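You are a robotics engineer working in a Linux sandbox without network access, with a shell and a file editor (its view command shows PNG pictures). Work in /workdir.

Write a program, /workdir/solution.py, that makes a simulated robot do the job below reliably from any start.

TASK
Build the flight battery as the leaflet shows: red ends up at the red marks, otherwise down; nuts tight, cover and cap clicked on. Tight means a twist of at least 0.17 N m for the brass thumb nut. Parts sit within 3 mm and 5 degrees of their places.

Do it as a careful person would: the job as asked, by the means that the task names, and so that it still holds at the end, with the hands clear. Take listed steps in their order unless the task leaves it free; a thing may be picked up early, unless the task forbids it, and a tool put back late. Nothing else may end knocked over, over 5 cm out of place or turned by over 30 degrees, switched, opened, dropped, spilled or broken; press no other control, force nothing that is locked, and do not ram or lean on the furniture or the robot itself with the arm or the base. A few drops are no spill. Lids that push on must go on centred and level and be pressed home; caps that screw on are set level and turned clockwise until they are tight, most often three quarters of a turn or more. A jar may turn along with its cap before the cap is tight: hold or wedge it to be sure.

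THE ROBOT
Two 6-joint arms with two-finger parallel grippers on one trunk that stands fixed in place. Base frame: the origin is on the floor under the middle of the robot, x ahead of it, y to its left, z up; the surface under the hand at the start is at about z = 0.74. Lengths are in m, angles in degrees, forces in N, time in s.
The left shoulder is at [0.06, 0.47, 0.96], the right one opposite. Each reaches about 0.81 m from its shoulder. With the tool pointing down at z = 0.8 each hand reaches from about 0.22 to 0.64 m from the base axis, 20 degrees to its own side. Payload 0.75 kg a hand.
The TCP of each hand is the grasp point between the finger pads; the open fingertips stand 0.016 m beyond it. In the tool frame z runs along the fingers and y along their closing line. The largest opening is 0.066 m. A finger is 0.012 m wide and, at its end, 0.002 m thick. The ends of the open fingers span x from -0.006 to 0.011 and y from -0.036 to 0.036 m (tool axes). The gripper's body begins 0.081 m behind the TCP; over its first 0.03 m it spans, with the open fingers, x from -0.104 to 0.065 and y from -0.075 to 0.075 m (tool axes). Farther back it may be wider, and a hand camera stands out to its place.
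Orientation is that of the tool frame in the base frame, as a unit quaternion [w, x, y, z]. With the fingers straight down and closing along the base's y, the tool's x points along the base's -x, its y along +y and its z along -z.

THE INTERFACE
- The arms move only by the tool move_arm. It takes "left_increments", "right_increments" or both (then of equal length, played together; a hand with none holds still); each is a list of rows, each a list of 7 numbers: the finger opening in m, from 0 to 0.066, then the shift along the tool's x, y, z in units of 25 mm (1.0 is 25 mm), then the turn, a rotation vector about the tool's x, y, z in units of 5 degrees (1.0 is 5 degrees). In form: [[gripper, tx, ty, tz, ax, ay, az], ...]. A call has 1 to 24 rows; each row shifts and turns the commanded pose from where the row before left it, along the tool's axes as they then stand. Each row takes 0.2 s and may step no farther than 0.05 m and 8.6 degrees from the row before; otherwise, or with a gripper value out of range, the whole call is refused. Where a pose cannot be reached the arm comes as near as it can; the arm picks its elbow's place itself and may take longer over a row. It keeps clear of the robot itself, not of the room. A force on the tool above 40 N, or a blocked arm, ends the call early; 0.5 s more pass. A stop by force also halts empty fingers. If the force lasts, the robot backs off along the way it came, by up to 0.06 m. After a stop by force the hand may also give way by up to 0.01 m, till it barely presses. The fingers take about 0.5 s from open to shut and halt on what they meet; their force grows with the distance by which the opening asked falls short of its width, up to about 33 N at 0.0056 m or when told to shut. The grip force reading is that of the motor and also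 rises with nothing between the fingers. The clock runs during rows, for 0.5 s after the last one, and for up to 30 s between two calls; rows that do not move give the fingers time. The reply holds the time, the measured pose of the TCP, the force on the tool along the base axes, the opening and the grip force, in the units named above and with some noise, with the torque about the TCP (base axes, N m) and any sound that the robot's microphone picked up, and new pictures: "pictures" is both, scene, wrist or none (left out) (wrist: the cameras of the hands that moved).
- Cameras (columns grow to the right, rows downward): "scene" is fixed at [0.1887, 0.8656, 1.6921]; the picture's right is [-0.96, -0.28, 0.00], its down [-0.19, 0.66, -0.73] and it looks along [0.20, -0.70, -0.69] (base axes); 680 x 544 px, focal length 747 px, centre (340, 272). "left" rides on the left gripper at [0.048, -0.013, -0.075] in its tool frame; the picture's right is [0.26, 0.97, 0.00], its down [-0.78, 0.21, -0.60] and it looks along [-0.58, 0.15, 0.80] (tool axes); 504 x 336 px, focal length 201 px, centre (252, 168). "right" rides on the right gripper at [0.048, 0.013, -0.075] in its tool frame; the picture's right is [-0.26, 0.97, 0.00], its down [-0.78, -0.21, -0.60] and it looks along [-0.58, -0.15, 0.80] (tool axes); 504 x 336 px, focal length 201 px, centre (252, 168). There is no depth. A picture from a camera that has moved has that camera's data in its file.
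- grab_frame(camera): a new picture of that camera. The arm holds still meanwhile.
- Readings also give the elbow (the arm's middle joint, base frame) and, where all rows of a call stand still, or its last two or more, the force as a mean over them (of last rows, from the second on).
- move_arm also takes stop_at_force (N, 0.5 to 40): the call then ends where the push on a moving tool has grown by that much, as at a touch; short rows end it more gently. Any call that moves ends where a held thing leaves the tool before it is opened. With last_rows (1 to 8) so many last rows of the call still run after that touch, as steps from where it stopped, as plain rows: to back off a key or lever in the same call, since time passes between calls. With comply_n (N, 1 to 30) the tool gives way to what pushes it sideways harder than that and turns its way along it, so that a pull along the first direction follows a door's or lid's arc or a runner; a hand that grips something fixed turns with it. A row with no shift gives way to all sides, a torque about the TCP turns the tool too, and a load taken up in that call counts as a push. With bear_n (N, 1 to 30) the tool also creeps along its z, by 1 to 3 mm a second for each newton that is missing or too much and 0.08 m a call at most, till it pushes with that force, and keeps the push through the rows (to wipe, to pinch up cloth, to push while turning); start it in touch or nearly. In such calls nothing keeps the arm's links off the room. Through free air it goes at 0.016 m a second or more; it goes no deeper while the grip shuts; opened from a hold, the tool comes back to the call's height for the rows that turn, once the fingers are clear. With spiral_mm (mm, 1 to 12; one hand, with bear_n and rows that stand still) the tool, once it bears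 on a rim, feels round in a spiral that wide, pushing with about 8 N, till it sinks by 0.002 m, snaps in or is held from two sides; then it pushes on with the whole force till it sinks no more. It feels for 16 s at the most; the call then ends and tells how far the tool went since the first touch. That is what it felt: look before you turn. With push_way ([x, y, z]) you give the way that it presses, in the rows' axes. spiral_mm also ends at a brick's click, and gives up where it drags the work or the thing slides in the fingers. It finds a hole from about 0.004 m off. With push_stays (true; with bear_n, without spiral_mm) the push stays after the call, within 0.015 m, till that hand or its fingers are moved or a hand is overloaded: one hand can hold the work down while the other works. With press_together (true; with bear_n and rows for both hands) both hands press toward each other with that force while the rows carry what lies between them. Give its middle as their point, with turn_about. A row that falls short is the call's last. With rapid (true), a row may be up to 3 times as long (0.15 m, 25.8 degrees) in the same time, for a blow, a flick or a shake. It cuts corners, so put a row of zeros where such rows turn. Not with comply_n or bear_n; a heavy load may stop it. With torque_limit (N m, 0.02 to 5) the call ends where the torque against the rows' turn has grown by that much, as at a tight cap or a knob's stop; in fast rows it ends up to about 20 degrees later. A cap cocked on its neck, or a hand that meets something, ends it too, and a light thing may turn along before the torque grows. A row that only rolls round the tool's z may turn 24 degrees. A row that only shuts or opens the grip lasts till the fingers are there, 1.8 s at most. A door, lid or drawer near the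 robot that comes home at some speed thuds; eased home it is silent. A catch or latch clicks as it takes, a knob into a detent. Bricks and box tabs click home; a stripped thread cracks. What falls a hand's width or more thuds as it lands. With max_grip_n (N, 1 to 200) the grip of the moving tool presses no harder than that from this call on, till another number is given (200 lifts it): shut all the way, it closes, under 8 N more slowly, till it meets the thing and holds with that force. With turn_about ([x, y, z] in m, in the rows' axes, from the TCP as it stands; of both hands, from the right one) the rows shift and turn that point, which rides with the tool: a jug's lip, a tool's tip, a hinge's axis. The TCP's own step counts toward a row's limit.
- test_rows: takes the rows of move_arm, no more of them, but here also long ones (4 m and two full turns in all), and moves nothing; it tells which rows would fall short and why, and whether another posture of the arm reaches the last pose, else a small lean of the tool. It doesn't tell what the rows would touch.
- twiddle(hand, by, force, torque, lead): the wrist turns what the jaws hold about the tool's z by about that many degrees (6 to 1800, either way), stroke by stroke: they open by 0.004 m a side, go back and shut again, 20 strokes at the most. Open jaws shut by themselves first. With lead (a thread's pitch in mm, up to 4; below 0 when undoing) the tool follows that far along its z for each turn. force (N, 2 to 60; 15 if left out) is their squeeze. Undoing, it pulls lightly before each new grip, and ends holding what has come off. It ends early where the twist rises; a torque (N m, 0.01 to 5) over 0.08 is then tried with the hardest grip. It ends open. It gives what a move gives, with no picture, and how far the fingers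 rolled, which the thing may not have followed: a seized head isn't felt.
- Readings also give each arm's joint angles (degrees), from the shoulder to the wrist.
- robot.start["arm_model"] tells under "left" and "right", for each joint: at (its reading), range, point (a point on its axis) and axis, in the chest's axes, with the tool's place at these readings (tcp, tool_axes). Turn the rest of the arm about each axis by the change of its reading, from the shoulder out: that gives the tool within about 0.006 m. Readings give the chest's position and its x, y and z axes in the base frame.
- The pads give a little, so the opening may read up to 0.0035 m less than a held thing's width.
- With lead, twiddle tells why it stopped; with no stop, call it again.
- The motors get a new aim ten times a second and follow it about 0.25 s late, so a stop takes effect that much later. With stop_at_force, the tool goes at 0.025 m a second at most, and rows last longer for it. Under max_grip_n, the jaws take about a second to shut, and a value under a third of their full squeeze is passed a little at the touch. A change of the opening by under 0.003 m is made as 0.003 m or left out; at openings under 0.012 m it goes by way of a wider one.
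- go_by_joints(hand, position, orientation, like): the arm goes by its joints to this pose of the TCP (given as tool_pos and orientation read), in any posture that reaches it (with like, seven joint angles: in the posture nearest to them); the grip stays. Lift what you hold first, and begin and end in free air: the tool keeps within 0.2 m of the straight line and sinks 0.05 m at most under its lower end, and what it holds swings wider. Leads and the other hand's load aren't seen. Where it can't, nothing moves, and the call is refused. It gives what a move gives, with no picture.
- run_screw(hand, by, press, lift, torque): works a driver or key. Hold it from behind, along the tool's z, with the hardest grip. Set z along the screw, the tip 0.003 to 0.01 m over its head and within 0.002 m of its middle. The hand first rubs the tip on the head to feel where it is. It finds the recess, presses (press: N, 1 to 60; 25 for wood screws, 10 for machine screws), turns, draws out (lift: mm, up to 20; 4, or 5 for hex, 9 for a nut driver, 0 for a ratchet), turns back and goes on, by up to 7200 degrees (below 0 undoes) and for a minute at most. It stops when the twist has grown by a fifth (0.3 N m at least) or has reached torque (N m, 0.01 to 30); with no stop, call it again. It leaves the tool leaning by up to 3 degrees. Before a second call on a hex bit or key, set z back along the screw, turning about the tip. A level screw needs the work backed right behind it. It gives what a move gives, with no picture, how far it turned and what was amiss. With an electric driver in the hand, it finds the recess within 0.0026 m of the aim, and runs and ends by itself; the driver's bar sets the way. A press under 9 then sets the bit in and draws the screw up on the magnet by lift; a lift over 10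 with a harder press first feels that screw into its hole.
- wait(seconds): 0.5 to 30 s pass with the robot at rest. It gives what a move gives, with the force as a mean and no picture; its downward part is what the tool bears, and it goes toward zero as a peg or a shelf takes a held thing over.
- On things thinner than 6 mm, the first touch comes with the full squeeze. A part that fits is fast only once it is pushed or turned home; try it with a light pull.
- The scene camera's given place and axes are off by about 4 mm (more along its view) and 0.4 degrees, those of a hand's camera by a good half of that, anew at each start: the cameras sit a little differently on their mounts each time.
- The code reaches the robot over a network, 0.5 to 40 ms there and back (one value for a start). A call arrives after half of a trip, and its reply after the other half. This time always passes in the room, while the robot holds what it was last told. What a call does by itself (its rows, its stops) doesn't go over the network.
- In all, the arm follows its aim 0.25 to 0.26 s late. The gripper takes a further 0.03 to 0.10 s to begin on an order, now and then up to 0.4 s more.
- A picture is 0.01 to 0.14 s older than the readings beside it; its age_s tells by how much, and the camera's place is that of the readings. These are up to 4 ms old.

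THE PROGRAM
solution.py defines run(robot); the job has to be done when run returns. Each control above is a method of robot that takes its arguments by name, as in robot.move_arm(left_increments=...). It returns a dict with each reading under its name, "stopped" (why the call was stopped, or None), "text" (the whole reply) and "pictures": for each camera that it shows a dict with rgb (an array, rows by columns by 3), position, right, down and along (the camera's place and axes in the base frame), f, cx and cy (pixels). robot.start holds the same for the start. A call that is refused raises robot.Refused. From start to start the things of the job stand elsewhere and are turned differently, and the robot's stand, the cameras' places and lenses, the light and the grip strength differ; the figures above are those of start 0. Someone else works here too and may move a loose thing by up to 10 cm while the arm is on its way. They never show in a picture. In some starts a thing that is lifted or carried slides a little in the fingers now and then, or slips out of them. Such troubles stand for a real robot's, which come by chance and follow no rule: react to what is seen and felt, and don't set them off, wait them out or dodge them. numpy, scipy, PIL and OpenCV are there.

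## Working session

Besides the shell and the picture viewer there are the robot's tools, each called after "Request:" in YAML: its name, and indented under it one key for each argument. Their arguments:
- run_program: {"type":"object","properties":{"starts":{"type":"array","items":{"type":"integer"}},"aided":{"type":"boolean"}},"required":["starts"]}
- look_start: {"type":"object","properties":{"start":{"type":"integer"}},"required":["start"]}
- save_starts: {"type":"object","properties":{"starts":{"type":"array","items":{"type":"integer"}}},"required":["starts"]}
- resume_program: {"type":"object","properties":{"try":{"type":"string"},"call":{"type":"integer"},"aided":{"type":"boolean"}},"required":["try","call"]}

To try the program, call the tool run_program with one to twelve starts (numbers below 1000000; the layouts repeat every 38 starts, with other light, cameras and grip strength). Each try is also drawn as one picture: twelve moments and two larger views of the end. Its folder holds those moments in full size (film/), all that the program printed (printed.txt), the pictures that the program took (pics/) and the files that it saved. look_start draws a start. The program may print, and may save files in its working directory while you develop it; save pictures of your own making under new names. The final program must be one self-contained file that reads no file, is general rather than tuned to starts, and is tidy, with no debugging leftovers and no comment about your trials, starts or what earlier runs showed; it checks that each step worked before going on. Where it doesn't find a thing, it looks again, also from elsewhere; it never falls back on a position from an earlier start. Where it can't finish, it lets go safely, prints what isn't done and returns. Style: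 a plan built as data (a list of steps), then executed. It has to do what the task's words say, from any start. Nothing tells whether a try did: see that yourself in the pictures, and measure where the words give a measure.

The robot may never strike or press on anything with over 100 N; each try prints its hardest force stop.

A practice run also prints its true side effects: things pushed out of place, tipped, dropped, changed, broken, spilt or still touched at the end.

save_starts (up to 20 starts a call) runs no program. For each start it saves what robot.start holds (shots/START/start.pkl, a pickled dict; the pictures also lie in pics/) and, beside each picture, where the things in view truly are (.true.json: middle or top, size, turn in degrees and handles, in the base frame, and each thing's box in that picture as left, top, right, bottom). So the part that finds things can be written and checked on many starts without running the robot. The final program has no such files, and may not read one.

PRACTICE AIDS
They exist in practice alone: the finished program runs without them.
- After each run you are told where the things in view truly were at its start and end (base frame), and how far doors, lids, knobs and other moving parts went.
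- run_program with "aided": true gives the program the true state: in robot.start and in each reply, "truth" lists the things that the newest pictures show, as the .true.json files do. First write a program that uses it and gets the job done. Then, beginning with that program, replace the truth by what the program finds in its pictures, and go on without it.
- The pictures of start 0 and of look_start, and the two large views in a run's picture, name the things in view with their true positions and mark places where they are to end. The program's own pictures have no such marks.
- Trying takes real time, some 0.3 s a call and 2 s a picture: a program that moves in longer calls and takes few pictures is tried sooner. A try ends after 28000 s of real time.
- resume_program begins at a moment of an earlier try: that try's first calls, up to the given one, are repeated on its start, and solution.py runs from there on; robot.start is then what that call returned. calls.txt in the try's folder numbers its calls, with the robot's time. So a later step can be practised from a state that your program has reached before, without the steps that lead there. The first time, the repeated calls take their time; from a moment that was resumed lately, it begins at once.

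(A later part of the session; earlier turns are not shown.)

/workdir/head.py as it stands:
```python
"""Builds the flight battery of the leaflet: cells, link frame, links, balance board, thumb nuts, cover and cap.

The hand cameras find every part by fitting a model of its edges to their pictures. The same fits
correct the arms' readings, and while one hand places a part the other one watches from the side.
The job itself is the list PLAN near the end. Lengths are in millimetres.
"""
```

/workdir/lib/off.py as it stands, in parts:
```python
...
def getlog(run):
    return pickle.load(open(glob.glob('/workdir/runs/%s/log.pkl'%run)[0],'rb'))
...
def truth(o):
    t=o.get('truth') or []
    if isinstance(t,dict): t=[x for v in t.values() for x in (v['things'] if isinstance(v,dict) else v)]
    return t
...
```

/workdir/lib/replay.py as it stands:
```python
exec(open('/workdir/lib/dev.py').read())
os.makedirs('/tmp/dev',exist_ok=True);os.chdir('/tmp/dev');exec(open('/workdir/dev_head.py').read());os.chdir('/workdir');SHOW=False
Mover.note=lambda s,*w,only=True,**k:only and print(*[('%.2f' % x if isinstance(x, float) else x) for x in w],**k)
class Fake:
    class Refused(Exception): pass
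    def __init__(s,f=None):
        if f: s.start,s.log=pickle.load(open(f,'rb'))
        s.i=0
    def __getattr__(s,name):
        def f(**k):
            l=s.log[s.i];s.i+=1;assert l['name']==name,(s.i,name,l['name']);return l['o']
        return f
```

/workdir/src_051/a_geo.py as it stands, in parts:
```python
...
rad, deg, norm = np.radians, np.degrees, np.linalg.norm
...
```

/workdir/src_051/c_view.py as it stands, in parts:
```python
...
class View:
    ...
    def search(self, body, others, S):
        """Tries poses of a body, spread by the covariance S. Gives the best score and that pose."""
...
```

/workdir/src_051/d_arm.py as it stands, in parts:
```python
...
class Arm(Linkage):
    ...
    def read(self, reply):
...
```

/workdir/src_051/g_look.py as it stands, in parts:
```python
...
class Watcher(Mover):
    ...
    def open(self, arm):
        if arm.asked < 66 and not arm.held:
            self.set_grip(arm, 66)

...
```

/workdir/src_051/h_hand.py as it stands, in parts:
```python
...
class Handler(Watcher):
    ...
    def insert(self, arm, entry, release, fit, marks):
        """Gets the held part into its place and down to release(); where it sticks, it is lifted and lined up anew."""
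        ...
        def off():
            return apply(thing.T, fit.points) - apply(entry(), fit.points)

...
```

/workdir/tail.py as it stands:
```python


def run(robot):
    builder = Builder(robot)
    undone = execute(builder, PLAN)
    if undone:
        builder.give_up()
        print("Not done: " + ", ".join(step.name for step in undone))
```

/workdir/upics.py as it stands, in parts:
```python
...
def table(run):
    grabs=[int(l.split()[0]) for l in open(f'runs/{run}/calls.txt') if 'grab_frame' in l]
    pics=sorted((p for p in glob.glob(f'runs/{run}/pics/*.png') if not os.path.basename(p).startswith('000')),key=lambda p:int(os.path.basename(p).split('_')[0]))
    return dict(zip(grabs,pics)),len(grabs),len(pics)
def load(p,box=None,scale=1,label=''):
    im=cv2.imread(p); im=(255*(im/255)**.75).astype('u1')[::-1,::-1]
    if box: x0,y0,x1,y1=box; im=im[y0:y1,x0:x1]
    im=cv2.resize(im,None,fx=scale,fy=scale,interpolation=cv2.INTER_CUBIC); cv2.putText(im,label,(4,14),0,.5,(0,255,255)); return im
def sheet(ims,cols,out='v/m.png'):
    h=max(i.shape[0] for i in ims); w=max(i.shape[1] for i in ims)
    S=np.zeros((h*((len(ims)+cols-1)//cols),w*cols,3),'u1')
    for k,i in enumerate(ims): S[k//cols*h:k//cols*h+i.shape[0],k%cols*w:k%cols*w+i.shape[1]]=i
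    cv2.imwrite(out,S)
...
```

```bash
cd /workdir; awk '$1>=455 && $1<=560{printf "%s:%s:%s ", $1,int($2),substr($4,1,2)}' runs/051_start35/calls.txt; echo; python3 - <<'EOF'
import sys; sys.path.insert(0,'/workdir')
from upics import *
T,a,b=table('051_start35'); print([(n,os.path.basename(p).split('_')[1][0]) for n,p in T.items() if 455<n<560])
EOF
```

```text
455:699:gr 456:700:mo 457:700:gr 458:701:mo 459:703:mo 460:705:mo 461:705:gr 462:706:mo 463:708:mo 464:715:mo 465:717:mo 466:718:mo 467:720:mo 468:721:mo 469:722:mo 470:724:mo 471:725:mo 472:726:go 473:729:mo 474:729:gr 475:730:mo 476:730:gr 477:731:mo 478:733:mo 479:735:mo 480:735:gr 481:736:mo 482:738:mo 483:741:mo 484:744:mo 485:749:mo 486:749:gr 487:749:gr 488:751:mo 489:751:gr 490:751:gr 491:753:mo 492:754:mo 493:754:gr 494:754:gr 495:757:mo 496:758:mo 497:760:mo 498:760:gr 499:760:gr 500:762:mo 501:767:mo 502:771:mo 503:776:mo 504:776:gr 505:777:mo 506:777:gr 507:778:mo 508:780:mo 509:781:mo 510:782:mo 511:782:gr 512:783:mo 513:785:mo 514:785:go 515:790:mo 516:795:mo 517:801:mo 518:806:mo 519:806:gr 520:806:gr 521:807:mo 522:807:gr 523:808:gr 524:809:mo 525:810:mo 526:812:mo 527:816:mo 528:816:gr 529:816:gr 530:817:mo 531:819:mo 532:819:gr 533:819:gr 534:821:mo 535:824:mo 536:828:mo 537:828:gr 538:829:mo 539:829:gr 540:830:mo 541:832:mo 542:833:mo 543:833:gr 544:835:mo 545:836:mo 546:841:mo 547:841:gr 548:841:gr 549:843:mo 550:843:gr 551:843:gr 552:845:mo 553:849:mo 554:849:gr 555:849:gr 556:850:mo 557:852:mo 558:852:gr 559:852:gr 560:858:mo 
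[(457, 'r'), (461, 'r'), (474, 'r'), (476, 'r'), (480, 'r'), (486, 'r'), (487, 'l'), (489, 'r'), (490, 'l'), (493, 'r'), (494, 'l'), (498, 'l'), (499, 'r'), (504, 'r'), (506, 'r'), (511, 'r'), (519, 'r'), (520, 'l'), (522, 'r'), (523, 'l'), (528, 'r'), (529, 'l'), (532, 'l'), (533, 'r'), (537, 'r'), (539, 'r'), (543, 'r'), (547, 'r'), (548, 'l'), (550, 'r'), (551, 'l'), (554, 'r'), (555, 'l'), (558, 'l'), (559, 'r')]
```

```bash
cd /workdir; python3 - <<'EOF'
import sys; sys.path.insert(0,'/workdir')
from upics import *
T,a,b=table('051_start35'); ks=[n for n in T if 420<n<480]; print([(n,os.path.basename(T[n]).split('_')[1][0]) for n in ks])
EOF
awk '$1>=425 && $1<=457{printf "%s:%s:%s ", $1,int($2),substr($4,1,2)}' runs/051_start35/calls.txt
```

```text
[(421, 'r'), (426, 'r'), (432, 'r'), (433, 'l'), (435, 'r'), (436, 'l'), (438, 'r'), (439, 'l'), (442, 'l'), (443, 'r'), (447, 'r'), (452, 'r'), (455, 'r'), (457, 'r'), (461, 'r'), (474, 'r'), (476, 'r')]
425:652:mo 426:652:gr 427:653:mo 428:655:mo 429:655:go 430:660:mo 431:664:mo 432:664:gr 433:664:gr 434:666:mo 435:666:gr 436:666:gr 437:669:mo 438:669:gr 439:669:gr 440:671:mo 441:672:mo 442:672:gr 443:672:gr 444:674:mo 445:678:mo 446:682:mo 447:682:gr 448:684:mo 449:687:mo 450:690:mo 451:693:mo 452:693:gr 453:696:mo 454:699:mo 455:699:gr 456:700:mo 457:700:gr 
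```

```bash
cd /workdir; python3 upics.py 051_start35 3 0.9 443 447 452 457 461 474 480 486 499
```

```text
235 235
```

View /workdir/v/m.png

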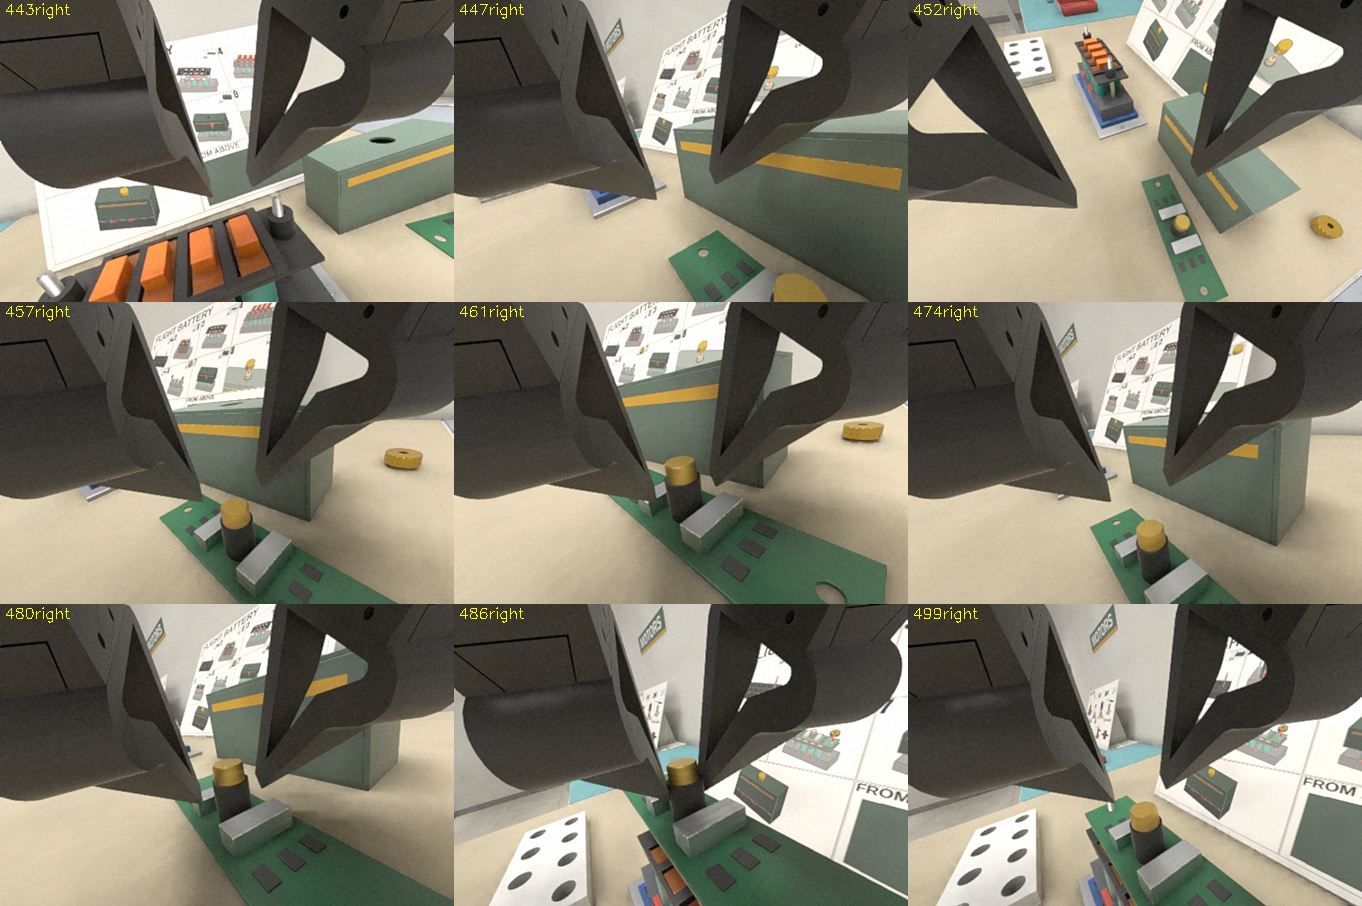

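```bash
cd /workdir; python3 final.py; python3 -m py_compile solution.py && echo ok; diff v/final_051.py solution.py; cp solution.py v/final_053.py; ls runs | sed 's/.*start//' | sort -n | uniq | tr '\n' ' '
```

```text
ok
1091,1092c1091,1095
<     def route(self, arm, goal):
<         """Joint readings that lead up, over the things in the way and down to a pose; None if there are none."""
---
>     def route(self, arm, goal, narrowest=11.0):
>         """Joint readings that lead up, over the things in the way and down to a pose; None if there are none.
> 
>         The ways up and down keep the narrowest room, or else as much as their ends have.
>         """
1102,1103c1105,1106
<         rooms, routes = [self.room(arm, T, enough=22) - 1.5 for T in (arm.T, goal)], []
<         for height, tuck in itertools.product((0, 785, 815, 845, 880, 915, 960), (0, 1)):
---
>         rooms, routes = [min(self.room(arm, T, enough=22) - 1.5, narrowest) for T in (arm.T, goal)], []
>         for height, tuck in itertools.product((0, 785, 815, 845, 867, 885, 915, 960), (0, 1)):
1112,1113c1115
<                 if (free([first] + over, first, margin) and free(up, arm.q, min(rooms[0], 11))
<                         and free(down, last, min(rooms[1], 11))):
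---
>                 if free([first] + over, first, margin) and free(up, arm.q, rooms[0]) and free(down, last, rooms[1]):
1124c1126
<             path = self.route(arm, goal)
---
>             path = self.route(arm, goal) or self.route(arm, goal, 5.0)
0 1 2 3 4 5 6 7 8 9 10 11 12 13 14 15 16 17 18 19 20 21 22 23 24 25 26 27 28 29 30 31 32 33 34 35 36 37 38 39 42 45 49 53 54 55 57 60 62 65 67 76 77 78 79 80 81 82 83 84 85 86 87 88 89 90 91 92 93 94 95 96 97 98 99 100 101 105 
```

Request:
run_program:
  starts: [219,220,221,222,223,224,225,226,227,228,229,230]
  aided: false

```text
start 219: the program ran to its end; ended at 1599 s after 926 calls; force stops 0; side effects: none; picture: runs/053_start219/film.png
truly, at the start (base frame, m): round cell middle [0.448, 0.232, 0.781], turned 61.0 degrees; round cell middle [0.491, 0.208, 0.781], turned 61.0 degrees; round cell middle [0.423, 0.189, 0.781], turned 61.0 degrees; round cell middle [0.467, 0.164, 0.781], turned 61.0 degrees; round cell middle [0.399, 0.145, 0.781], turned 61.0 degrees; round cell middle [0.443, 0.121, 0.781], turned 61.0 degrees; round cell middle [0.375, 0.101, 0.781], turned 61.0 degrees; round cell middle [0.419, 0.077, 0.781], turned 61.0 degrees; link frame middle [0.573, 0.176, 0.748], turned -99.0 degrees; copper link middle [0.369, -0.057, 0.746], turned -128.0 degrees; copper link middle [0.384, -0.173, 0.746], turned -76.0 degrees; copper link middle [0.403, -0.301, 0.746], turned -98.0 degrees; copper link middle [0.451, -0.341, 0.746], turned -72.0 degrees; balance board middle [0.547, -0.229, 0.756], turned -90.0 degrees; brass thumb nut middle [0.549, -0.357, 0.747], turned -106.0 degrees; brass thumb nut middle [0.596, -0.371, 0.747], turned -75.0 degrees
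truly, at the end (base frame, m): battery cover middle [0.575, -0.031, 0.822], turned -90.0 degrees; connector cap middle [0.575, -0.03, 0.87], turned 62.0 degrees; thumb nut middle [0.47, -0.478, 0.749], turned -90.0 degrees; cell holder middle [0.433, 0.155, 0.751], turned -119.0 degrees; thumb nut middle [0.528, -0.478, 0.749], turned -90.0 degrees; thumb nut middle [0.47, -0.535, 0.749], turned -90.0 degrees; thumb nut middle [0.528, -0.535, 0.749], turned -90.0 degrees; stub aerial middle [0.59, -0.475, 0.761], turned -90.0 degrees; nose camera middle [0.586, -0.535, 0.752], turned -90.0 degrees; motor arm middle [0.47, -0.642, 0.754], turned -90.0 degrees; small battery middle [0.655, -0.505, 0.753], turned -90.0 degrees; scrap tray middle [0.655, 0.525, 0.754], turned -90.0 degrees; battery base middle [0.575, -0.031, 0.799], turned -90.0 degrees; motor arm middle [0.528, -0.642, 0.754], turned -90.0 degrees
left thumb nut: the nut is not where it was

start 220: the program ran to its end; ended at 1755 s after 1023 calls; force stops 0; side effects: none; picture: runs/053_start220/film.png
truly, at the start (base frame, m): round cell middle [0.391, 0.289, 0.781], turned 94.0 degrees; round cell middle [0.441, 0.293, 0.781], turned 94.0 degrees; round cell middle [0.395, 0.239, 0.781], turned 94.0 degrees; round cell middle [0.444, 0.243, 0.781], turned 94.0 degrees; round cell middle [0.398, 0.189, 0.781], turned 94.0 degrees; round cell middle [0.448, 0.193, 0.781], turned 94.0 degrees; round cell middle [0.402, 0.14, 0.781], turned 94.0 degrees; round cell middle [0.451, 0.143, 0.781], turned 94.0 degrees; link frame middle [0.611, 0.254, 0.748], turned -96.0 degrees; copper link middle [0.379, -0.159, 0.746], turned -70.0 degrees; copper link middle [0.519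, -0.214, 0.746], turned -113.0 degrees; copper link middle [0.438, -0.181, 0.746], turned -84.0 degrees; copper link middle [0.355, -0.279, 0.746], turned -110.0 degrees; balance board middle [0.591, -0.233, 0.756], turned -91.0 degrees; brass thumb nut middle [0.534, -0.415, 0.747], turned -53.0 degrees; brass thumb nut middle [0.588, -0.38, 0.747], turned -75.0 degrees
truly, at the end (base frame, m): battery cover middle [0.574, -0.031, 0.822], turned -90.0 degrees; connector cap middle [0.575, -0.03, 0.87], turned -56.0 degrees; cell holder middle [0.421, 0.216, 0.751], turned -86.0 degrees; thumb nut middle [0.47, -0.478, 0.749], turned -90.0 degrees; thumb nut middle [0.528, -0.478, 0.749], turned -90.0 degrees; thumb nut middle [0.47, -0.535, 0.749], turned -90.0 degrees; thumb nut middle [0.528, -0.535, 0.749], turned -90.0 degrees; stub aerial middle [0.59, -0.475, 0.761], turned -90.0 degrees; nose camera middle [0.586, -0.535, 0.752], turned -90.0 degrees; motor arm middle [0.47, -0.642, 0.754], turned -90.0 degrees; small battery middle [0.655, -0.505, 0.753], turned -90.0 degrees; battery base middle [0.574, -0.031, 0.799], turned -90.0 degrees
balance board: the cover is not where it was

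start 221: the program ran to its end; ended at 1672 s after 963 calls; force stops 0; side effects: none; picture: runs/053_start221/film.png
truly, at the start (base frame, m): round cell middle [0.365, 0.229, 0.781], turned 117.0 degrees; round cell middle [0.41, 0.251, 0.781], turned 117.0 degrees; round cell middle [0.388, 0.184, 0.781], turned 117.0 degrees; round cell middle [0.432, 0.207, 0.781], turned 117.0 degrees; round cell middle [0.411, 0.139, 0.781], turned 117.0 degrees; round cell middle [0.455, 0.162, 0.781], turned 117.0 degrees; round cell middle [0.433, 0.095, 0.781], turned 117.0 degrees; round cell middle [0.478, 0.117, 0.781], turned 117.0 degrees; link frame middle [0.613, 0.182, 0.748], turned -96.0 degrees; copper link middle [0.387, -0.075, 0.746], turned -57.0 degrees; copper link middle [0.379, -0.219, 0.746], turned -118.0 degrees; copper link middle [0.477, -0.197, 0.746], turned -76.0 degrees; copper link middle [0.427, -0.316, 0.746], turned -110.0 degrees; balance board middle [0.547, -0.238, 0.756], turned -91.0 degrees; brass thumb nut middle [0.545, -0.377, 0.747], turned -79.0 degrees; brass thumb nut middle [0.623, -0.366, 0.747], turned -99.0 degrees
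truly, at the end (base frame, m): battery cover middle [0.576, -0.03, 0.822], turned -90.0 degrees; connector cap middle [0.576, -0.029, 0.87], turned -51.0 degrees; cell holder middle [0.422, 0.173, 0.751], turned -63.0 degrees; thumb nut middle [0.47, -0.478, 0.749], turned -90.0 degrees; thumb nut middle [0.528, -0.478, 0.749], turned -90.0 degrees; thumb nut middle [0.47, -0.535, 0.749], turned -90.0 degrees; thumb nut middle [0.528, -0.535, 0.749], turned -90.0 degrees; stub aerial middle [0.59, -0.475, 0.761], turned -90.0 degrees; nose camera middle [0.587, -0.535, 0.752], turned -90.0 degrees; motor arm middle [0.47, -0.641, 0.754], turned -90.0 degrees; small battery middle [0.655, -0.505, 0.753], turned -90.0 degrees; battery base middle [0.576, -0.03, 0.799], turned -90.0 degrees; scrap tray middle [0.655, 0.525, 0.754], turned -90.0 degrees
copper link 2: the link is not where it was

start 222: the program ran to its end; ended at 1612 s after 936 calls; force stops 0; side effects: none; picture: runs/053_start222/film.png
truly, at the start (base frame, m): round cell middle [0.446, 0.212, 0.781], turned 77.0 degrees; round cell middle [0.494, 0.201, 0.781], turned 77.0 degrees; round cell middle [0.435, 0.163, 0.781], turned 77.0 degrees; round cell middle [0.483, 0.152, 0.781], turned 77.0 degrees; round cell middle [0.423, 0.115, 0.781], turned 77.0 degrees; round cell middle [0.472, 0.103, 0.781], turned 77.0 degrees; round cell middle [0.412, 0.066, 0.781], turned 77.0 degrees; round cell middle [0.461, 0.055, 0.781], turned 77.0 degrees; link frame middle [0.659, 0.152, 0.748], turned -88.0 degrees; copper link middle [0.387, -0.083, 0.746], turned -98.0 degrees; copper link middle [0.431, -0.217, 0.746], turned -69.0 degrees; copper link middle [0.386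, -0.286, 0.746], turned -117.0 degrees; copper link middle [0.545, -0.383, 0.746], turned -63.0 degrees; balance board middle [0.557, -0.255, 0.756], turned -83.0 degrees; brass thumb nut middle [0.472, -0.404, 0.747], turned -120.0 degrees; brass thumb nut middle [0.622, -0.356, 0.747], turned -101.0 degrees
truly, at the end (base frame, m): battery cover middle [0.574, -0.031, 0.822], turned -90.0 degrees; connector cap middle [0.575, -0.03, 0.87], turned -97.0 degrees; thumb nut middle [0.47, -0.478, 0.749], turned -90.0 degrees; cell holder middle [0.453, 0.133, 0.751], turned -103.0 degrees; thumb nut middle [0.528, -0.478, 0.749], turned -90.0 degrees; thumb nut middle [0.47, -0.535, 0.749], turned -90.0 degrees; thumb nut middle [0.528, -0.535, 0.749], turned -90.0 degrees; stub aerial middle [0.59, -0.475, 0.761], turned -90.0 degrees; nose camera middle [0.586, -0.535, 0.752], turned -90.0 degrees; motor arm middle [0.47, -0.642, 0.754], turned -90.0 degrees; small battery middle [0.655, -0.505, 0.753], turned -90.0 degrees; battery base middle [0.574, -0.031, 0.799], turned -90.0 degrees

start 223: the program ran to its end; ended at 1656 s after 941 calls; force stops 0; side effects: none; picture: runs/053_start223/film.png
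truly, at the start (base frame, m): round cell middle [0.396, 0.188, 0.781], turned 104.0 degrees; round cell middle [0.445, 0.2, 0.781], turned 104.0 degrees; round cell middle [0.408, 0.14, 0.781], turned 104.0 degrees; round cell middle [0.457, 0.152, 0.781], turned 104.0 degrees; round cell middle [0.42, 0.091, 0.781], turned 104.0 degrees; round cell middle [0.469, 0.103, 0.781], turned 104.0 degrees; round cell middle [0.432, 0.043, 0.781], turned 104.0 degrees; round cell middle [0.481, 0.055, 0.781], turned 104.0 degrees; link frame middle [0.592, 0.241, 0.748], turned -95.0 degrees; copper link middle [0.408, -0.094, 0.746], turned -110.0 degrees; copper link middle [0.365, -0.207, 0.746], turned -62.0 degrees; copper link middle [0.411, -0.273, 0.746], turned -65.0 degrees; copper link middle [0.443, -0.319, 0.746], turned -110.0 degrees; balance board middle [0.545, -0.235, 0.756], turned -94.0 degrees; brass thumb nut middle [0.475, -0.387, 0.747], turned -64.0 degrees; brass thumb nut middle [0.742, -0.381, 0.747], turned -53.0 degrees
truly, at the end (base frame, m): battery cover middle [0.574, -0.03, 0.822], turned -90.0 degrees; connector cap middle [0.575, -0.03, 0.869], turned 22.0 degrees; thumb nut middle [0.47, -0.478, 0.749], turned -90.0 degrees; cell holder middle [0.438, 0.122, 0.751], turned -76.0 degrees; thumb nut middle [0.528, -0.478, 0.749], turned -90.0 degrees; thumb nut middle [0.47, -0.535, 0.749], turned -90.0 degrees; thumb nut middle [0.528, -0.535, 0.749], turned -90.0 degrees; stub aerial middle [0.59, -0.475, 0.761], turned -90.0 degrees; nose camera middle [0.586, -0.535, 0.752], turned -90.0 degrees; motor arm middle [0.47, -0.642, 0.754], turned -90.0 degrees; small battery middle [0.655, -0.505, 0.753], turned -90.0 degrees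; battery base middle [0.574, -0.03, 0.799], turned -90.0 degrees; scrap tray middle [0.655, 0.525, 0.754], turned -90.0 degrees
copper link 1: the link is not where it was

start 224: the program ran to its end; ended at 1634 s after 953 calls; force stops 0; side effects: none; picture: runs/053_start224/film.png
truly, at the start (base frame, m): round cell middle [0.482, 0.297, 0.781], turned 104.0 degrees; round cell middle [0.531, 0.309, 0.781], turned 104.0 degrees; round cell middle [0.494, 0.248, 0.781], turned 104.0 degrees; round cell middle [0.543, 0.26, 0.781], turned 104.0 degrees; round cell middle [0.506, 0.2, 0.781], turned 104.0 degrees; round cell middle [0.555, 0.212, 0.781], turned 104.0 degrees; round cell middle [0.518, 0.151, 0.781], turned 104.0 degrees; round cell middle [0.567, 0.163, 0.781], turned 104.0 degrees; link frame middle [0.668, 0.141, 0.748], turned -94.0 degrees; copper link middle [0.37, -0.121, 0.746], turned -66.0 degrees; copper link middle [0.457, -0.159, 0.746], turned -100.0 degrees; copper link middle [0.348, -0.25, 0.746], turned -101.0 degrees; copper link middle [0.465, -0.373, 0.746], turned -91.0 degrees; balance board middle [0.564, -0.236, 0.756], turned -82.0 degrees; brass thumb nut middle [0.565, -0.35, 0.747], turned -84.0 degrees; brass thumb nut middle [0.594, -0.397, 0.747], turned -63.0 degrees
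truly, at the end (base frame, m): battery cover middle [0.575, -0.031, 0.822], turned -90.0 degrees; connector cap middle [0.575, -0.031, 0.87], turned -101.0 degrees; thumb nut middle [0.47, -0.478, 0.749], turned -90.0 degrees; cell holder middle [0.525, 0.23, 0.751], turned -76.0 degrees; thumb nut middle [0.528, -0.478, 0.749], turned -90.0 degrees; thumb nut middle [0.47, -0.535, 0.749], turned -90.0 degrees; thumb nut middle [0.528, -0.535, 0.749], turned -90.0 degrees; stub aerial middle [0.59, -0.475, 0.761], turned -90.0 degrees; nose camera middle [0.586, -0.535, 0.752], turned -90.0 degrees; motor arm middle [0.47, -0.642, 0.754], turned -90.0 degrees; small battery middle [0.655, -0.505, 0.753], turned -90.0 degrees; battery base middle [0.575, -0.031, 0.799], turned -90.0 degrees; scrap tray middle [0.655, 0.525, 0.754], turned -90.0 degrees

start 225: the program ran to its end; ended at 1581 s after 894 calls; force stops 0; side effects: none; picture: runs/053_start225/film.png
truly, at the start (base frame, m): round cell middle [0.424, 0.248, 0.781], turned 89.0 degrees; round cell middle [0.474, 0.247, 0.781], turned 89.0 degrees; round cell middle [0.423, 0.198, 0.781], turned 89.0 degrees; round cell middle [0.473, 0.197, 0.781], turned 89.0 degrees; round cell middle [0.422, 0.148, 0.781], turned 89.0 degrees; round cell middle [0.472, 0.147, 0.781], turned 89.0 degrees; round cell middle [0.421, 0.098, 0.781], turned 89.0 degrees; round cell middle [0.471, 0.097, 0.781], turned 89.0 degrees; link frame middle [0.602, 0.19, 0.748], turned -81.0 degrees; copper link middle [0.392, -0.063, 0.746], turned -58.0 degrees; copper link middle [0.421, -0.182, 0.746], turned -68.0 degrees; copper link middle [0.38, -0.284, 0.746], turned -74.0 degrees;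 copper link middle [0.494, -0.211, 0.746], turned -94.0 degrees; balance board middle [0.568, -0.256, 0.756], turned -97.0 degrees; brass thumb nut middle [0.463, -0.392, 0.747], turned -103.0 degrees; brass thumb nut middle [0.733, -0.382, 0.747], turned -99.0 degrees
truly, at the end (base frame, m): battery cover middle [0.574, -0.03, 0.822], turned -90.0 degrees; connector cap middle [0.575, -0.03, 0.87], turned 19.0 degrees; cell holder middle [0.447, 0.173, 0.751], turned -91.0 degrees; thumb nut middle [0.47, -0.478, 0.749], turned -90.0 degrees; thumb nut middle [0.528, -0.478, 0.749], turned -90.0 degrees; thumb nut middle [0.47, -0.535, 0.749], turned -90.0 degrees; thumb nut middle [0.528, -0.535, 0.749], turned -90.0 degrees; stub aerial middle [0.59, -0.475, 0.761], turned -90.0 degrees; nose camera middle [0.587, -0.535, 0.752], turned -90.0 degrees; motor arm middle [0.47, -0.641, 0.754], turned -90.0 degrees; small battery middle [0.655, -0.505, 0.753], turned -90.0 degrees; battery base middle [0.574, -0.03, 0.799], turned -90.0 degrees; scrap tray middle [0.655, 0.525, 0.754], turned -90.0 degrees

start 226: the program ran to its end; ended at 1708 s after 961 calls; force stops 0; side effects: none; picture: runs/053_start226/film.png
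truly, at the start (base frame, m): round cell middle [0.462, 0.295, 0.781], turned 104.0 degrees; round cell middle [0.511, 0.307, 0.781], turned 104.0 degrees; round cell middle [0.474, 0.246, 0.781], turned 104.0 degrees; round cell middle [0.522, 0.258, 0.781], turned 104.0 degrees; round cell middle [0.485, 0.198, 0.781], turned 104.0 degrees; round cell middle [0.534, 0.21, 0.781], turned 104.0 degrees; round cell middle [0.497, 0.149, 0.781], turned 104.0 degrees; round cell middle [0.546, 0.161, 0.781], turned 104.0 degrees; link frame middle [0.642, 0.176, 0.748], turned -99.0 degrees; copper link middle [0.477, -0.196, 0.746], turned -91.0 degrees; copper link middle [0.355, -0.143, 0.746], turned -73.0 degrees; copper link middle [0.427, -0.244, 0.746], turned -81.0 degrees; copper link middle [0.341, -0.202, 0.746], turned -90.0 degrees; balance board middle [0.56, -0.239, 0.756], turned -88.0 degrees; brass thumb nut middle [0.542, -0.394, 0.747], turned -72.0 degrees; brass thumb nut middle [0.604, -0.399, 0.747], turned -97.0 degrees
truly, at the end (base frame, m): battery cover middle [0.575, -0.031, 0.822], turned -90.0 degrees; connector cap middle [0.576, -0.03, 0.87], turned -63.0 degrees; cell holder middle [0.504, 0.228, 0.751], turned -76.0 degrees; thumb nut middle [0.47, -0.478, 0.749], turned -90.0 degrees; thumb nut middle [0.528, -0.478, 0.749], turned -90.0 degrees; thumb nut middle [0.47, -0.535, 0.749], turned -90.0 degrees; thumb nut middle [0.528, -0.535, 0.749], turned -90.0 degrees; nose camera middle [0.586, -0.535, 0.752], turned -90.0 degrees; motor arm middle [0.47, -0.642, 0.754], turned -90.0 degrees; small battery middle [0.655, -0.505, 0.753], turned -90.0 degrees; scrap tray middle [0.655, 0.525, 0.754], turned -90.0 degrees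; battery base middle [0.575, -0.031, 0.799], turned -90.0 degrees

start 227: the program ran to its end; ended at 1648 s after 940 calls; force stops 0; side effects: none; picture: runs/053_start227/film.png
truly, at the start (base frame, m): round cell middle [0.509, 0.266, 0.781], turned 60.0 degrees; round cell middle [0.552, 0.241, 0.781], turned 60.0 degrees; round cell middle [0.484, 0.223, 0.781], turned 60.0 degrees; round cell middle [0.527, 0.198, 0.781], turned 60.0 degrees; round cell middle [0.459, 0.18, 0.781], turned 60.0 degrees; round cell middle [0.502, 0.155, 0.781], turned 60.0 degrees; round cell middle [0.434, 0.137, 0.781], turned 60.0 degrees; round cell middle [0.477, 0.112, 0.781], turned 60.0 degrees; link frame middle [0.653, 0.212, 0.748], turned -94.0 degrees; copper link middle [0.384, -0.153, 0.746], turned -79.0 degrees; copper link middle [0.39, -0.229, 0.746], turned -102.0 degrees; copper link middle [0.452, -0.256, 0.746], turned -113.0 degrees; copper link middle [0.414, -0.323, 0.746], turned -84.0 degrees; balance board middle [0.546, -0.24, 0.756], turned -96.0 degrees; brass thumb nut middle [0.732, -0.295, 0.747], turned -61.0 degrees; battery cover middle [0.646, -0.229, 0.78], turned -84.0 degrees
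truly, at the end (base frame, m): battery cover middle [0.575, -0.03, 0.822], turned -90.0 degrees; connector cap middle [0.575, -0.03, 0.87], turned -27.0 degrees; thumb nut middle [0.47, -0.478, 0.749], turned -90.0 degrees; cell holder middle [0.493, 0.189, 0.751], turned -120.0 degrees; thumb nut middle [0.528, -0.478, 0.749], turned -90.0 degrees; thumb nut middle [0.47, -0.535, 0.749], turned -90.0 degrees; thumb nut middle [0.528, -0.535, 0.749], turned -90.0 degrees; stub aerial middle [0.59, -0.475, 0.761], turned -90.0 degrees; nose camera middle [0.587, -0.535, 0.752], turned -90.0 degrees; motor arm middle [0.47, -0.641, 0.754], turned -90.0 degrees; small battery middle [0.655, -0.505, 0.753], turned -90.0 degrees; battery base middle [0.575, -0.03, 0.799], turned -90.0 degrees; scrap tray middle [0.655, 0.525, 0.754], turned -90.0 degrees

start 228: the program ran to its end; ended at 1666 s after 960 calls; force stops 0; side effects: none; picture: runs/053_start228/film.png
truly, at the start (base frame, m): round cell middle [0.47, 0.285, 0.781], turned 112.0 degrees; round cell middle [0.517, 0.304, 0.781], turned 112.0 degrees; round cell middle [0.489, 0.239, 0.781], turned 112.0 degrees; round cell middle [0.536, 0.257, 0.781], turned 112.0 degrees; round cell middle [0.508, 0.192, 0.781], turned 112.0 degrees; round cell middle [0.554, 0.211, 0.781], turned 112.0 degrees; round cell middle [0.527, 0.146, 0.781], turned 112.0 degrees; round cell middle [0.573, 0.165, 0.781], turned 112.0 degrees; link frame middle [0.654, 0.259, 0.748], turned -97.0 degrees; copper link middle [0.441, -0.114, 0.746], turned -103.0 degrees; copper link middle [0.456, -0.213, 0.746], turned -78.0 degrees; copper link middle [0.357, -0.18, 0.746], turned -128.0 degrees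; copper link middle [0.404, -0.354, 0.746], turned -99.0 degrees; balance board middle [0.557, -0.256, 0.756], turned -85.0 degrees; brass thumb nut middle [0.487, -0.383, 0.747], turned -71.0 degrees; brass thumb nut middle [0.612, -0.416, 0.747], turned -109.0 degrees
truly, at the end (base frame, m): battery cover middle [0.575, -0.031, 0.822], turned -90.0 degrees; connector cap middle [0.576, -0.03, 0.87], turned -72.0 degrees; thumb nut middle [0.47, -0.478, 0.749], turned -90.0 degrees; cell holder middle [0.522, 0.225, 0.751], turned -68.0 degrees; thumb nut middle [0.47, -0.535, 0.749], turned -90.0 degrees; thumb nut middle [0.528, -0.478, 0.749], turned -90.0 degrees; thumb nut middle [0.528, -0.535, 0.749], turned -90.0 degrees; stub aerial middle [0.59, -0.475, 0.761], turned -90.0 degrees; nose camera middle [0.586, -0.535, 0.752], turned -90.0 degrees; motor arm middle [0.47, -0.642, 0.754], turned -90.0 degrees; small battery middle [0.655, -0.505, 0.753], turned -90.0 degrees; scrap tray middle [0.655, 0.525, 0.754], turned -90.0 degrees; battery base middle [0.575, -0.031, 0.799], turned -90.0 degrees

start 229: the program ran to its end; ended at 1597 s after 926 calls; force stops 0; side effects: none; picture: runs/053_start229/film.png
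truly, at the start (base frame, m): round cell middle [0.399, 0.282, 0.781], turned 128.0 degrees; round cell middle [0.438, 0.313, 0.781], turned 128.0 degrees; round cell middle [0.43, 0.243, 0.781], turned 128.0 degrees; round cell middle [0.469, 0.274, 0.781], turned 128.0 degrees; round cell middle [0.461, 0.204, 0.781], turned 128.0 degrees; round cell middle [0.5, 0.235, 0.781], turned 128.0 degrees; round cell middle [0.492, 0.164, 0.781], turned 128.0 degrees; round cell middle [0.531, 0.195, 0.781], turned 128.0 degrees; link frame middle [0.639, 0.232, 0.748], turned -79.0 degrees; copper link middle [0.476, -0.161, 0.746], turned -74.0 degrees; copper link middle [0.364, -0.182, 0.746], turned -118.0 degrees; copper link middle [0.452, -0.232, 0.746], turned -65.0 degrees; copper link middle [0.397, -0.318, 0.746], turned -87.0 degrees; balance board middle [0.551, -0.258, 0.756], turned -92.0 degrees; brass thumb nut middle [0.542, -0.418, 0.747], turned -93.0 degrees; brass thumb nut middle [0.738, -0.355, 0.747], turned -52.0 degrees
truly, at the end (base frame, m): battery cover middle [0.575, -0.03, 0.822], turned -90.0 degrees; connector cap middle [0.576, -0.03, 0.87], turned -19.0 degrees; cell holder middle [0.465, 0.239, 0.751], turned -52.0 degrees; thumb nut middle [0.47, -0.478, 0.749], turned -90.0 degrees; thumb nut middle [0.528, -0.478, 0.749], turned -90.0 degrees; thumb nut middle [0.47, -0.535, 0.749], turned -90.0 degrees; thumb nut middle [0.528, -0.535, 0.749], turned -90.0 degrees; stub aerial middle [0.59, -0.475, 0.761], turned -90.0 degrees; nose camera middle [0.587, -0.535, 0.752], turned -90.0 degrees; motor arm middle [0.47, -0.641, 0.754], turned -90.0 degrees; small battery middle [0.655, -0.505, 0.753], turned -90.0 degrees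; scrap tray middle [0.655, 0.525, 0.754], turned -90.0 degrees; battery base middle [0.575, -0.03, 0.799], turned -90.0 degrees; motor arm middle [0.528, -0.641, 0.754], turned -90.0 degrees

start 230: the program ran to its end; ended at 1661 s after 887 calls; force stops 0; side effects: none; picture: runs/053_start230/film.png
truly, at the start (base frame, m): round cell middle [0.403, 0.189, 0.781], turned 65.0 degrees; round cell middle [0.449, 0.168, 0.781], turned 65.0 degrees; round cell middle [0.382, 0.144, 0.781], turned 65.0 degrees; round cell middle [0.428, 0.123, 0.781], turned 65.0 degrees; round cell middle [0.361, 0.098, 0.781], turned 65.0 degrees; round cell middle [0.407, 0.077, 0.781], turned 65.0 degrees; round cell middle [0.34, 0.053, 0.781], turned 65.0 degrees; round cell middle [0.386, 0.032, 0.781], turned 65.0 degrees; link frame middle [0.559, 0.229, 0.748], turned -72.0 degrees; copper link middle [0.407, -0.064, 0.746], turned -61.0 degrees; copper link middle [0.457, -0.132, 0.746], turned -71.0 degrees; copper link middle [0.431, -0.231, 0.746], turned -69.0 degrees; copper link middle [0.467, -0.279, 0.746], turned -74.0 degrees; balance board middle [0.559, -0.25, 0.756], turned -94.0 degrees; brass thumb nut middle [0.474, -0.384, 0.747], turned -99.0 degrees; brass thumb nut middle [0.541, -0.4, 0.747], turned -98.0 degrees
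truly, at the end (base frame, m): round cell middle [0.588, -0.067, 0.786], turned 150.0 degrees; round cell middle [0.562, -0.043, 0.786], turned 174.0 degrees; round cell middle [0.563, -0.067, 0.786], turned 156.0 degrees; round cell middle [0.562, 0.007, 0.786], turned -162.0 degrees; round cell middle [0.562, -0.018, 0.786], turned 165.0 degrees; link frame middle [0.575, -0.031, 0.829], turned -90.0 degrees; balance board middle [0.575, -0.03, 0.854], turned -89.0 degrees; brass thumb nut middle [0.575, 0.033, 0.853], turned 47.0 degrees; brass thumb nut middle [0.543, -0.283, 0.752], turned -128.0 degrees; battery cover middle [0.645, -0.236, 0.78], turned -83.0 degrees; connector cap middle [0.742, -0.385, 0.747], turned -97.0 degrees; thumb nut middle [0.47, -0.478, 0.749], turned -90.0 degrees; cell holder middle [0.395, 0.111, 0.751], turned -115.0 degrees; thumb nut middle [0.528, -0.478, 0.749], turned -90.0 degrees; thumb nut middle [0.47, -0.535, 0.749], turned -90.0 degrees; thumb nut middle [0.528, -0.535, 0.749], turned -90.0 degrees
right thumb nut: the nut slipped out of the fingers
right thumb nut: no nut is found
right thumb nut: no nut is found
right thumb nut: no nut is found
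right thumb nut: no nut is found
right thumb nut: no nut is found
Not done: right thumb nut, running the right nut down, tightening the left nut, tightening the right nut, cover, clicking the cover on, cap, clicking the cap on, clearing the hands
```

```bash
cd /workdir; python3 - <<'EOF'
import sys,json; sys.path.insert(0,'/workdir')
from upics import *
T,a,b=table('053_start230'); P=np.array([.543,-.283,.752]); rows=[]
for n,p in T.items():
    if n<480: continue
    c=json.load(open(p[:-3]+'json')); d=P-c['position']; z=d@c['along']
    u,v=d@c['right']/z*c['f']+c['cx'],d@c['down']/z*c['f']+c['cy']
    if z>0 and 30<u<474 and 30<v<306: rows.append((np.linalg.norm(d),n,504-u,336-v))
rows=[r for r in rows if r[1]>535]; rows.sort(); print([(round(r[0],2),r[1]) for r in rows[:14]])
ims=[load(T[n],[max(0,int(u)-45),max(0,int(v)-35),int(u)+45,int(v)+35],3,str(n)) for _,n,u,v in rows[:12]]
sheet(ims,4)
EOF
awk '$1>=505 && $1<=560{printf "%s:%s:%s ", $1,int($2),substr($4,1,2)}' runs/053_start230/calls.txt
```

```text
[(np.float64(0.23), 701), (np.float64(0.23), 764), (np.float64(0.23), 628), (np.float64(0.23), 558), (np.float64(0.23), 826), (np.float64(0.24), 636), (np.float64(0.24), 772), (np.float64(0.24), 834), (np.float64(0.24), 709), (np.float64(0.24), 566), (np.float64(0.25), 694), (np.float64(0.25), 620), (np.float64(0.25), 758), (np.float64(0.25), 820)]
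505:778:gr 506:780:mo 507:781:mo 508:783:mo 509:783:gr 510:783:gr 511:785:mo 512:790:mo 513:794:mo 514:798:mo 515:798:gr 516:799:mo 517:799:gr 518:800:mo 519:802:mo 520:803:mo 521:804:mo 522:804:gr 523:806:mo 524:807:mo 525:808:go 526:813:mo 527:818:mo 528:823:mo 529:829:mo 530:829:gr 531:829:gr 532:831:mo 533:831:gr 534:831:gr 535:833:mo 536:834:mo 537:836:mo 538:836:gr 539:836:gr 540:838:mo 541:843:mo 542:848:mo 543:848:gr 544:849:mo 545:849:gr 546:850:mo 547:852:mo 548:853:mo 549:853:gr 550:854:mo 551:856:mo 552:860:mo 553:862:mo 554:865:mo 555:870:mo 556:870:go 557:874:mo 558:874:gr 559:877:mo 560:878:gr 
```

View /workdir/v/m.png

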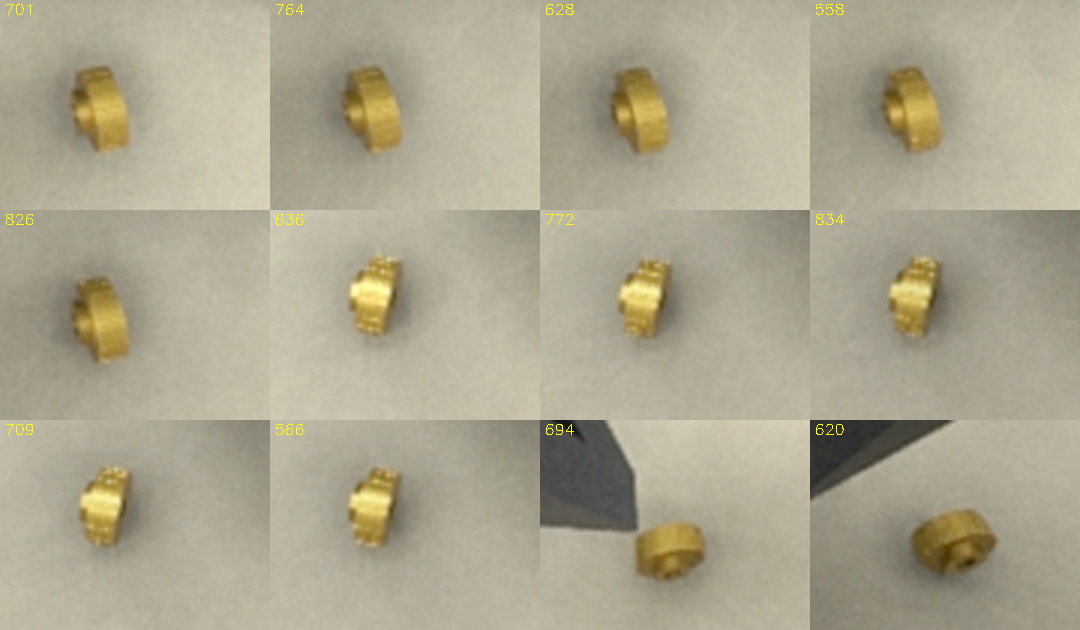

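```bash
cd /workdir; for d in runs/*; do if grep -q "slipped" $d/printed.txt 2>/dev/null; then echo "$(basename $d): $(grep -h 'slipped' $d/printed.txt | sed 's/ out of the fingers//; s/slipped//' | tr '\n' ';' | cut -c1-100)"; fi; done; ls -d runs/* | wc -l; cat drop1.py | head -30
```

```text
044_start22: left thumb nut: the nut ;
045_start24: right thumb nut: the nut ;
047_start60: right thumb nut: the nut ;
047_start76: cover: the cover ;
049_start81: link frame: the frame ;
049_start83: right thumb nut: the nut ;
050_start94: link frame: the frame ;
050_start95: right thumb nut: the nut ;
050_start97: link frame: the frame ;
050_start99: balance board: the board ;
051_start30: left thumb nut: the nut ;
053_start230: right thumb nut: the nut ;
181
def work(B):
    rng = np.random.default_rng(int(1e4 * abs(B.robot.start['left_tool_pos'][0])))
    B.prepare(); B.find_cells()
    W = B.world
    todo = [('link', 0, -12.5, 30), ('nut', 0, 63, 0), ('link', 0, 37.5, 30), ('cap', 0, 0, 30), ('link', 0, -37.5, 30), ('nut', 0, -63, 0), ('link', 0, 12.5, 30), ('board', 0, 0, 0),
            ('cell, red up', 12.5, 12.5, 0), ('cell, red down', -12.5, 12.5, 0), ('frame', 0, 0, 0), ('cover', 0, 0, 0)]
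    for kind, x, y, more in todo:
        try:
            fit = FITS[family(kind)]; arm = getattr(B, fit.side)
            z = {'link': 80, 'cap': 123}.get(kind, fit.entry)
            loose = [t for t in W.of(kind) if not t.placed]
            if not loose: continue
            o = max([(*B.plan(arm, t, t.T, W.base.T @ flat(x, y, z), 20), t) for t in loose[:4]], key=lambda o: o[0])
            if o[0] < FAIR: print(kind, 'no grip'); o[3].placed = True; continue
            _, hold, final, thing = o
            B.take(arm, thing, hold)
            path = B.route(arm, shifted(final @ inverse(thing.rest), 24 * Z))
            if path is None: B.park(B.other(arm)); path = B.route(arm, shifted(final @ inverse(thing.rest), 24 * Z))
            k = max(1, int(len(path) * rng.uniform(0.05, 0.6)))
            B.follow(arm, path[:k]); T = thing.T
            arm.held = None; W.things.remove(thing); arm.asked = GRIPS[family(kind)].width + 5
            B.command(arm, [], rest=4); B.call('wait', seconds=2)
            o = B.robot.grab_frame(camera='scene')
            tr = o['truth']
            if isinstance(tr, dict): tr = [x for v in tr.values() for x in (v['things'] if isinstance(v, dict) else v)]
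            print(kind, 'from', np.round(T[:3, 3]), 'tilt', round(tilt_of(T)), [(t['name'][-6:], np.round(1000 * np.array(t['centre'])).astype(int).tolist(), t['tilt']) for t in sorted([t for t in tr if family(kind) in t['name'] and not (kind == 'link' and 'frame' in t['name'])], key=lambda t: norm(1000 * np.array(t['centre'][:2]) - T[:2, 3]))[:1]])
            B.glide(arm, B.raised(arm, arm.T, 880))
        except Trouble as e: print(kind, 'TROUBLE', e)
def run(robot): main(robot, None, work)
```

```bash
cd /workdir; cat > t19.py <<'EOF'
exec(open('/workdir/lib/off.py').read())
import re
for run in '044_start22 045_start24 047_start60 049_start83 050_start95'.split():
    txt=open('runs/%s/notes.txt'%run).read()
    n=int(re.search(r'(\d+) TROUBLE .*nut slipped',txt).group(1))
    start,L=getlog(run); print(run,n)
    last=None
    for k in range(n-5,n+1):
        l=L[k-1]
        if l['name']=='grab_frame': continue
        o=l['o']; p=1000*np.array(o['right_tool_pos'])
        ts=sorted([t for t in truth(o) if 'brass' in t['name']],key=lambda t:norm(1000*np.array(t['centre'])-p))[:1]
        rows=l['args'].get('right_increments')
        print('  ',k,l['name'][:4],rows and len(rows),p.round(),o['right_grip_width'],o['right_finger_force'],[(np.round(1000*np.array(t['centre'])).astype(int).tolist(),t.get('tilt')) for t in ts],o.get('heard') or '',(o['stopped'] or '')[:90])
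    for k in range(n+1,n+14):
        ts=[t for t in truth(L[k-1]['o']) if 'brass' in t['name']]
        if len(ts)==2: print('   then',k,[(np.round(1000*np.array(t['centre'])).astype(int).tolist(),t.get('tilt')) for t in ts]); break
EOF
OMP_NUM_THREADS=1 python3 t19.py
```

```text
044_start22 520
   515 move 3 [ 579. -406.  775.] 0.0404 0.0 [([581, -416, 747], 0)]  
   516 move 6 [ 576. -408.  763.] 0.0404 0.1 [([581, -416, 747], 0)]  
   517 move 2 [ 575. -407.  761.] 0.0404 0.2 [([581, -416, 747], 0)]  
   519 move 2 [ 576. -407.  761.] 0.0238 31.8 [([582, -416, 747], 0)]  
   520 move 6 [ 577. -406.  787.] 0.0 22.2 [([578, -417, 747], 0)]  stopped in row 6 (right hand): the held thing left the tool; the commanded pose is now the
   then 521 [([578, -417, 747], 0), ([626, -415, 747], 0)]
045_start24 549
   544 move 3 [ 628. -394.  782.] 0.0397 0.0 [([627, -403, 747], 0)]  
   545 move 7 [ 626. -395.  766.] 0.0397 0.1 [([627, -403, 747], 0)]  
   546 move 2 [ 626. -395.  763.] 0.0397 0.1 [([627, -403, 747], 0)]  
   548 move 2 [ 628. -395.  763.] 0.0233 32.3 [([628, -404, 747], 0)]  
   549 move 6 [ 628. -396.  788.] 0.0 25.9 [([626, -405, 747], 0)]  stopped in row 6 (right hand): the held thing left the tool; the commanded pose is now the
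   then 550 [([574, 32, 853], 0), ([626, -405, 747], 0)]
047_start60 500
   495 move 3 [ 629. -415.  784.] 0.0398 0.0 [([627, -414, 747], 0)]  
   496 move 7 [ 623. -416.  768.] 0.0398 0.0 [([627, -414, 747], 0)]  
   497 move 2 [ 626. -415.  766.] 0.0398 0.1 [([627, -414, 747], 0)]  
   499 move 2 [ 627. -414.  766.] 0.0238 32.9 [([627, -414, 747], 1)]  
   500 move 6 [ 626. -414.  791.] 0.0 25.8 [([628, -412, 747], 0)]  stopped in row 6 (right hand): the held thing left the tool; the commanded pose is now the
   then 501 [([574, 33, 853], 0), ([628, -412, 747], 0)]
049_start83 543
   538 move 7 [ 577. -372.  761.] 0.0396 0.0 [([584, -380, 747], 0)]  
   539 move 2 [ 580. -372.  761.] 0.0396 0.0 [([584, -380, 747], 0)]  
   541 move 2 [ 580. -372.  761.] 0.0237 25.8 [([586, -381, 747], 0)]  
   542 move 6 [ 580. -374.  787.] 0.0248 0.0 [([585, -382, 765], 3)]  
   543 move 20 [ 580. -374.  792.] 0.0 20.3 [([585, -382, 747], 0)]  stopped in row 1 (right hand): the held thing left the tool; the commanded pose is now the
   then 544 [([574, 32, 853], 0), ([585, -382, 747], 0)]
050_start95 618
   613 move 7 [ 715. -295.  767.] 0.04 0.0 [([717, -292, 747], 0)]  
   614 move 3 [ 714. -296.  762.] 0.04 0.1 [([717, -292, 747], 0)]  
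   616 move 2 [ 714. -296.  763.] 0.0234 25.0 [([718, -292, 747], 0)]  
   617 move 6 [ 714. -297.  786.] 0.0234 25.2 [([718, -293, 771], 0)]  
   618 move 18 [ 705. -280.  875.] 0.0 20.1 [([710, -289, 747], 0)]  stopped in row 7 (right hand): the held thing left the tool; the commanded pose is now the
   then 619 [([575, 33, 853], 0), ([710, -289, 747], 0)]
```

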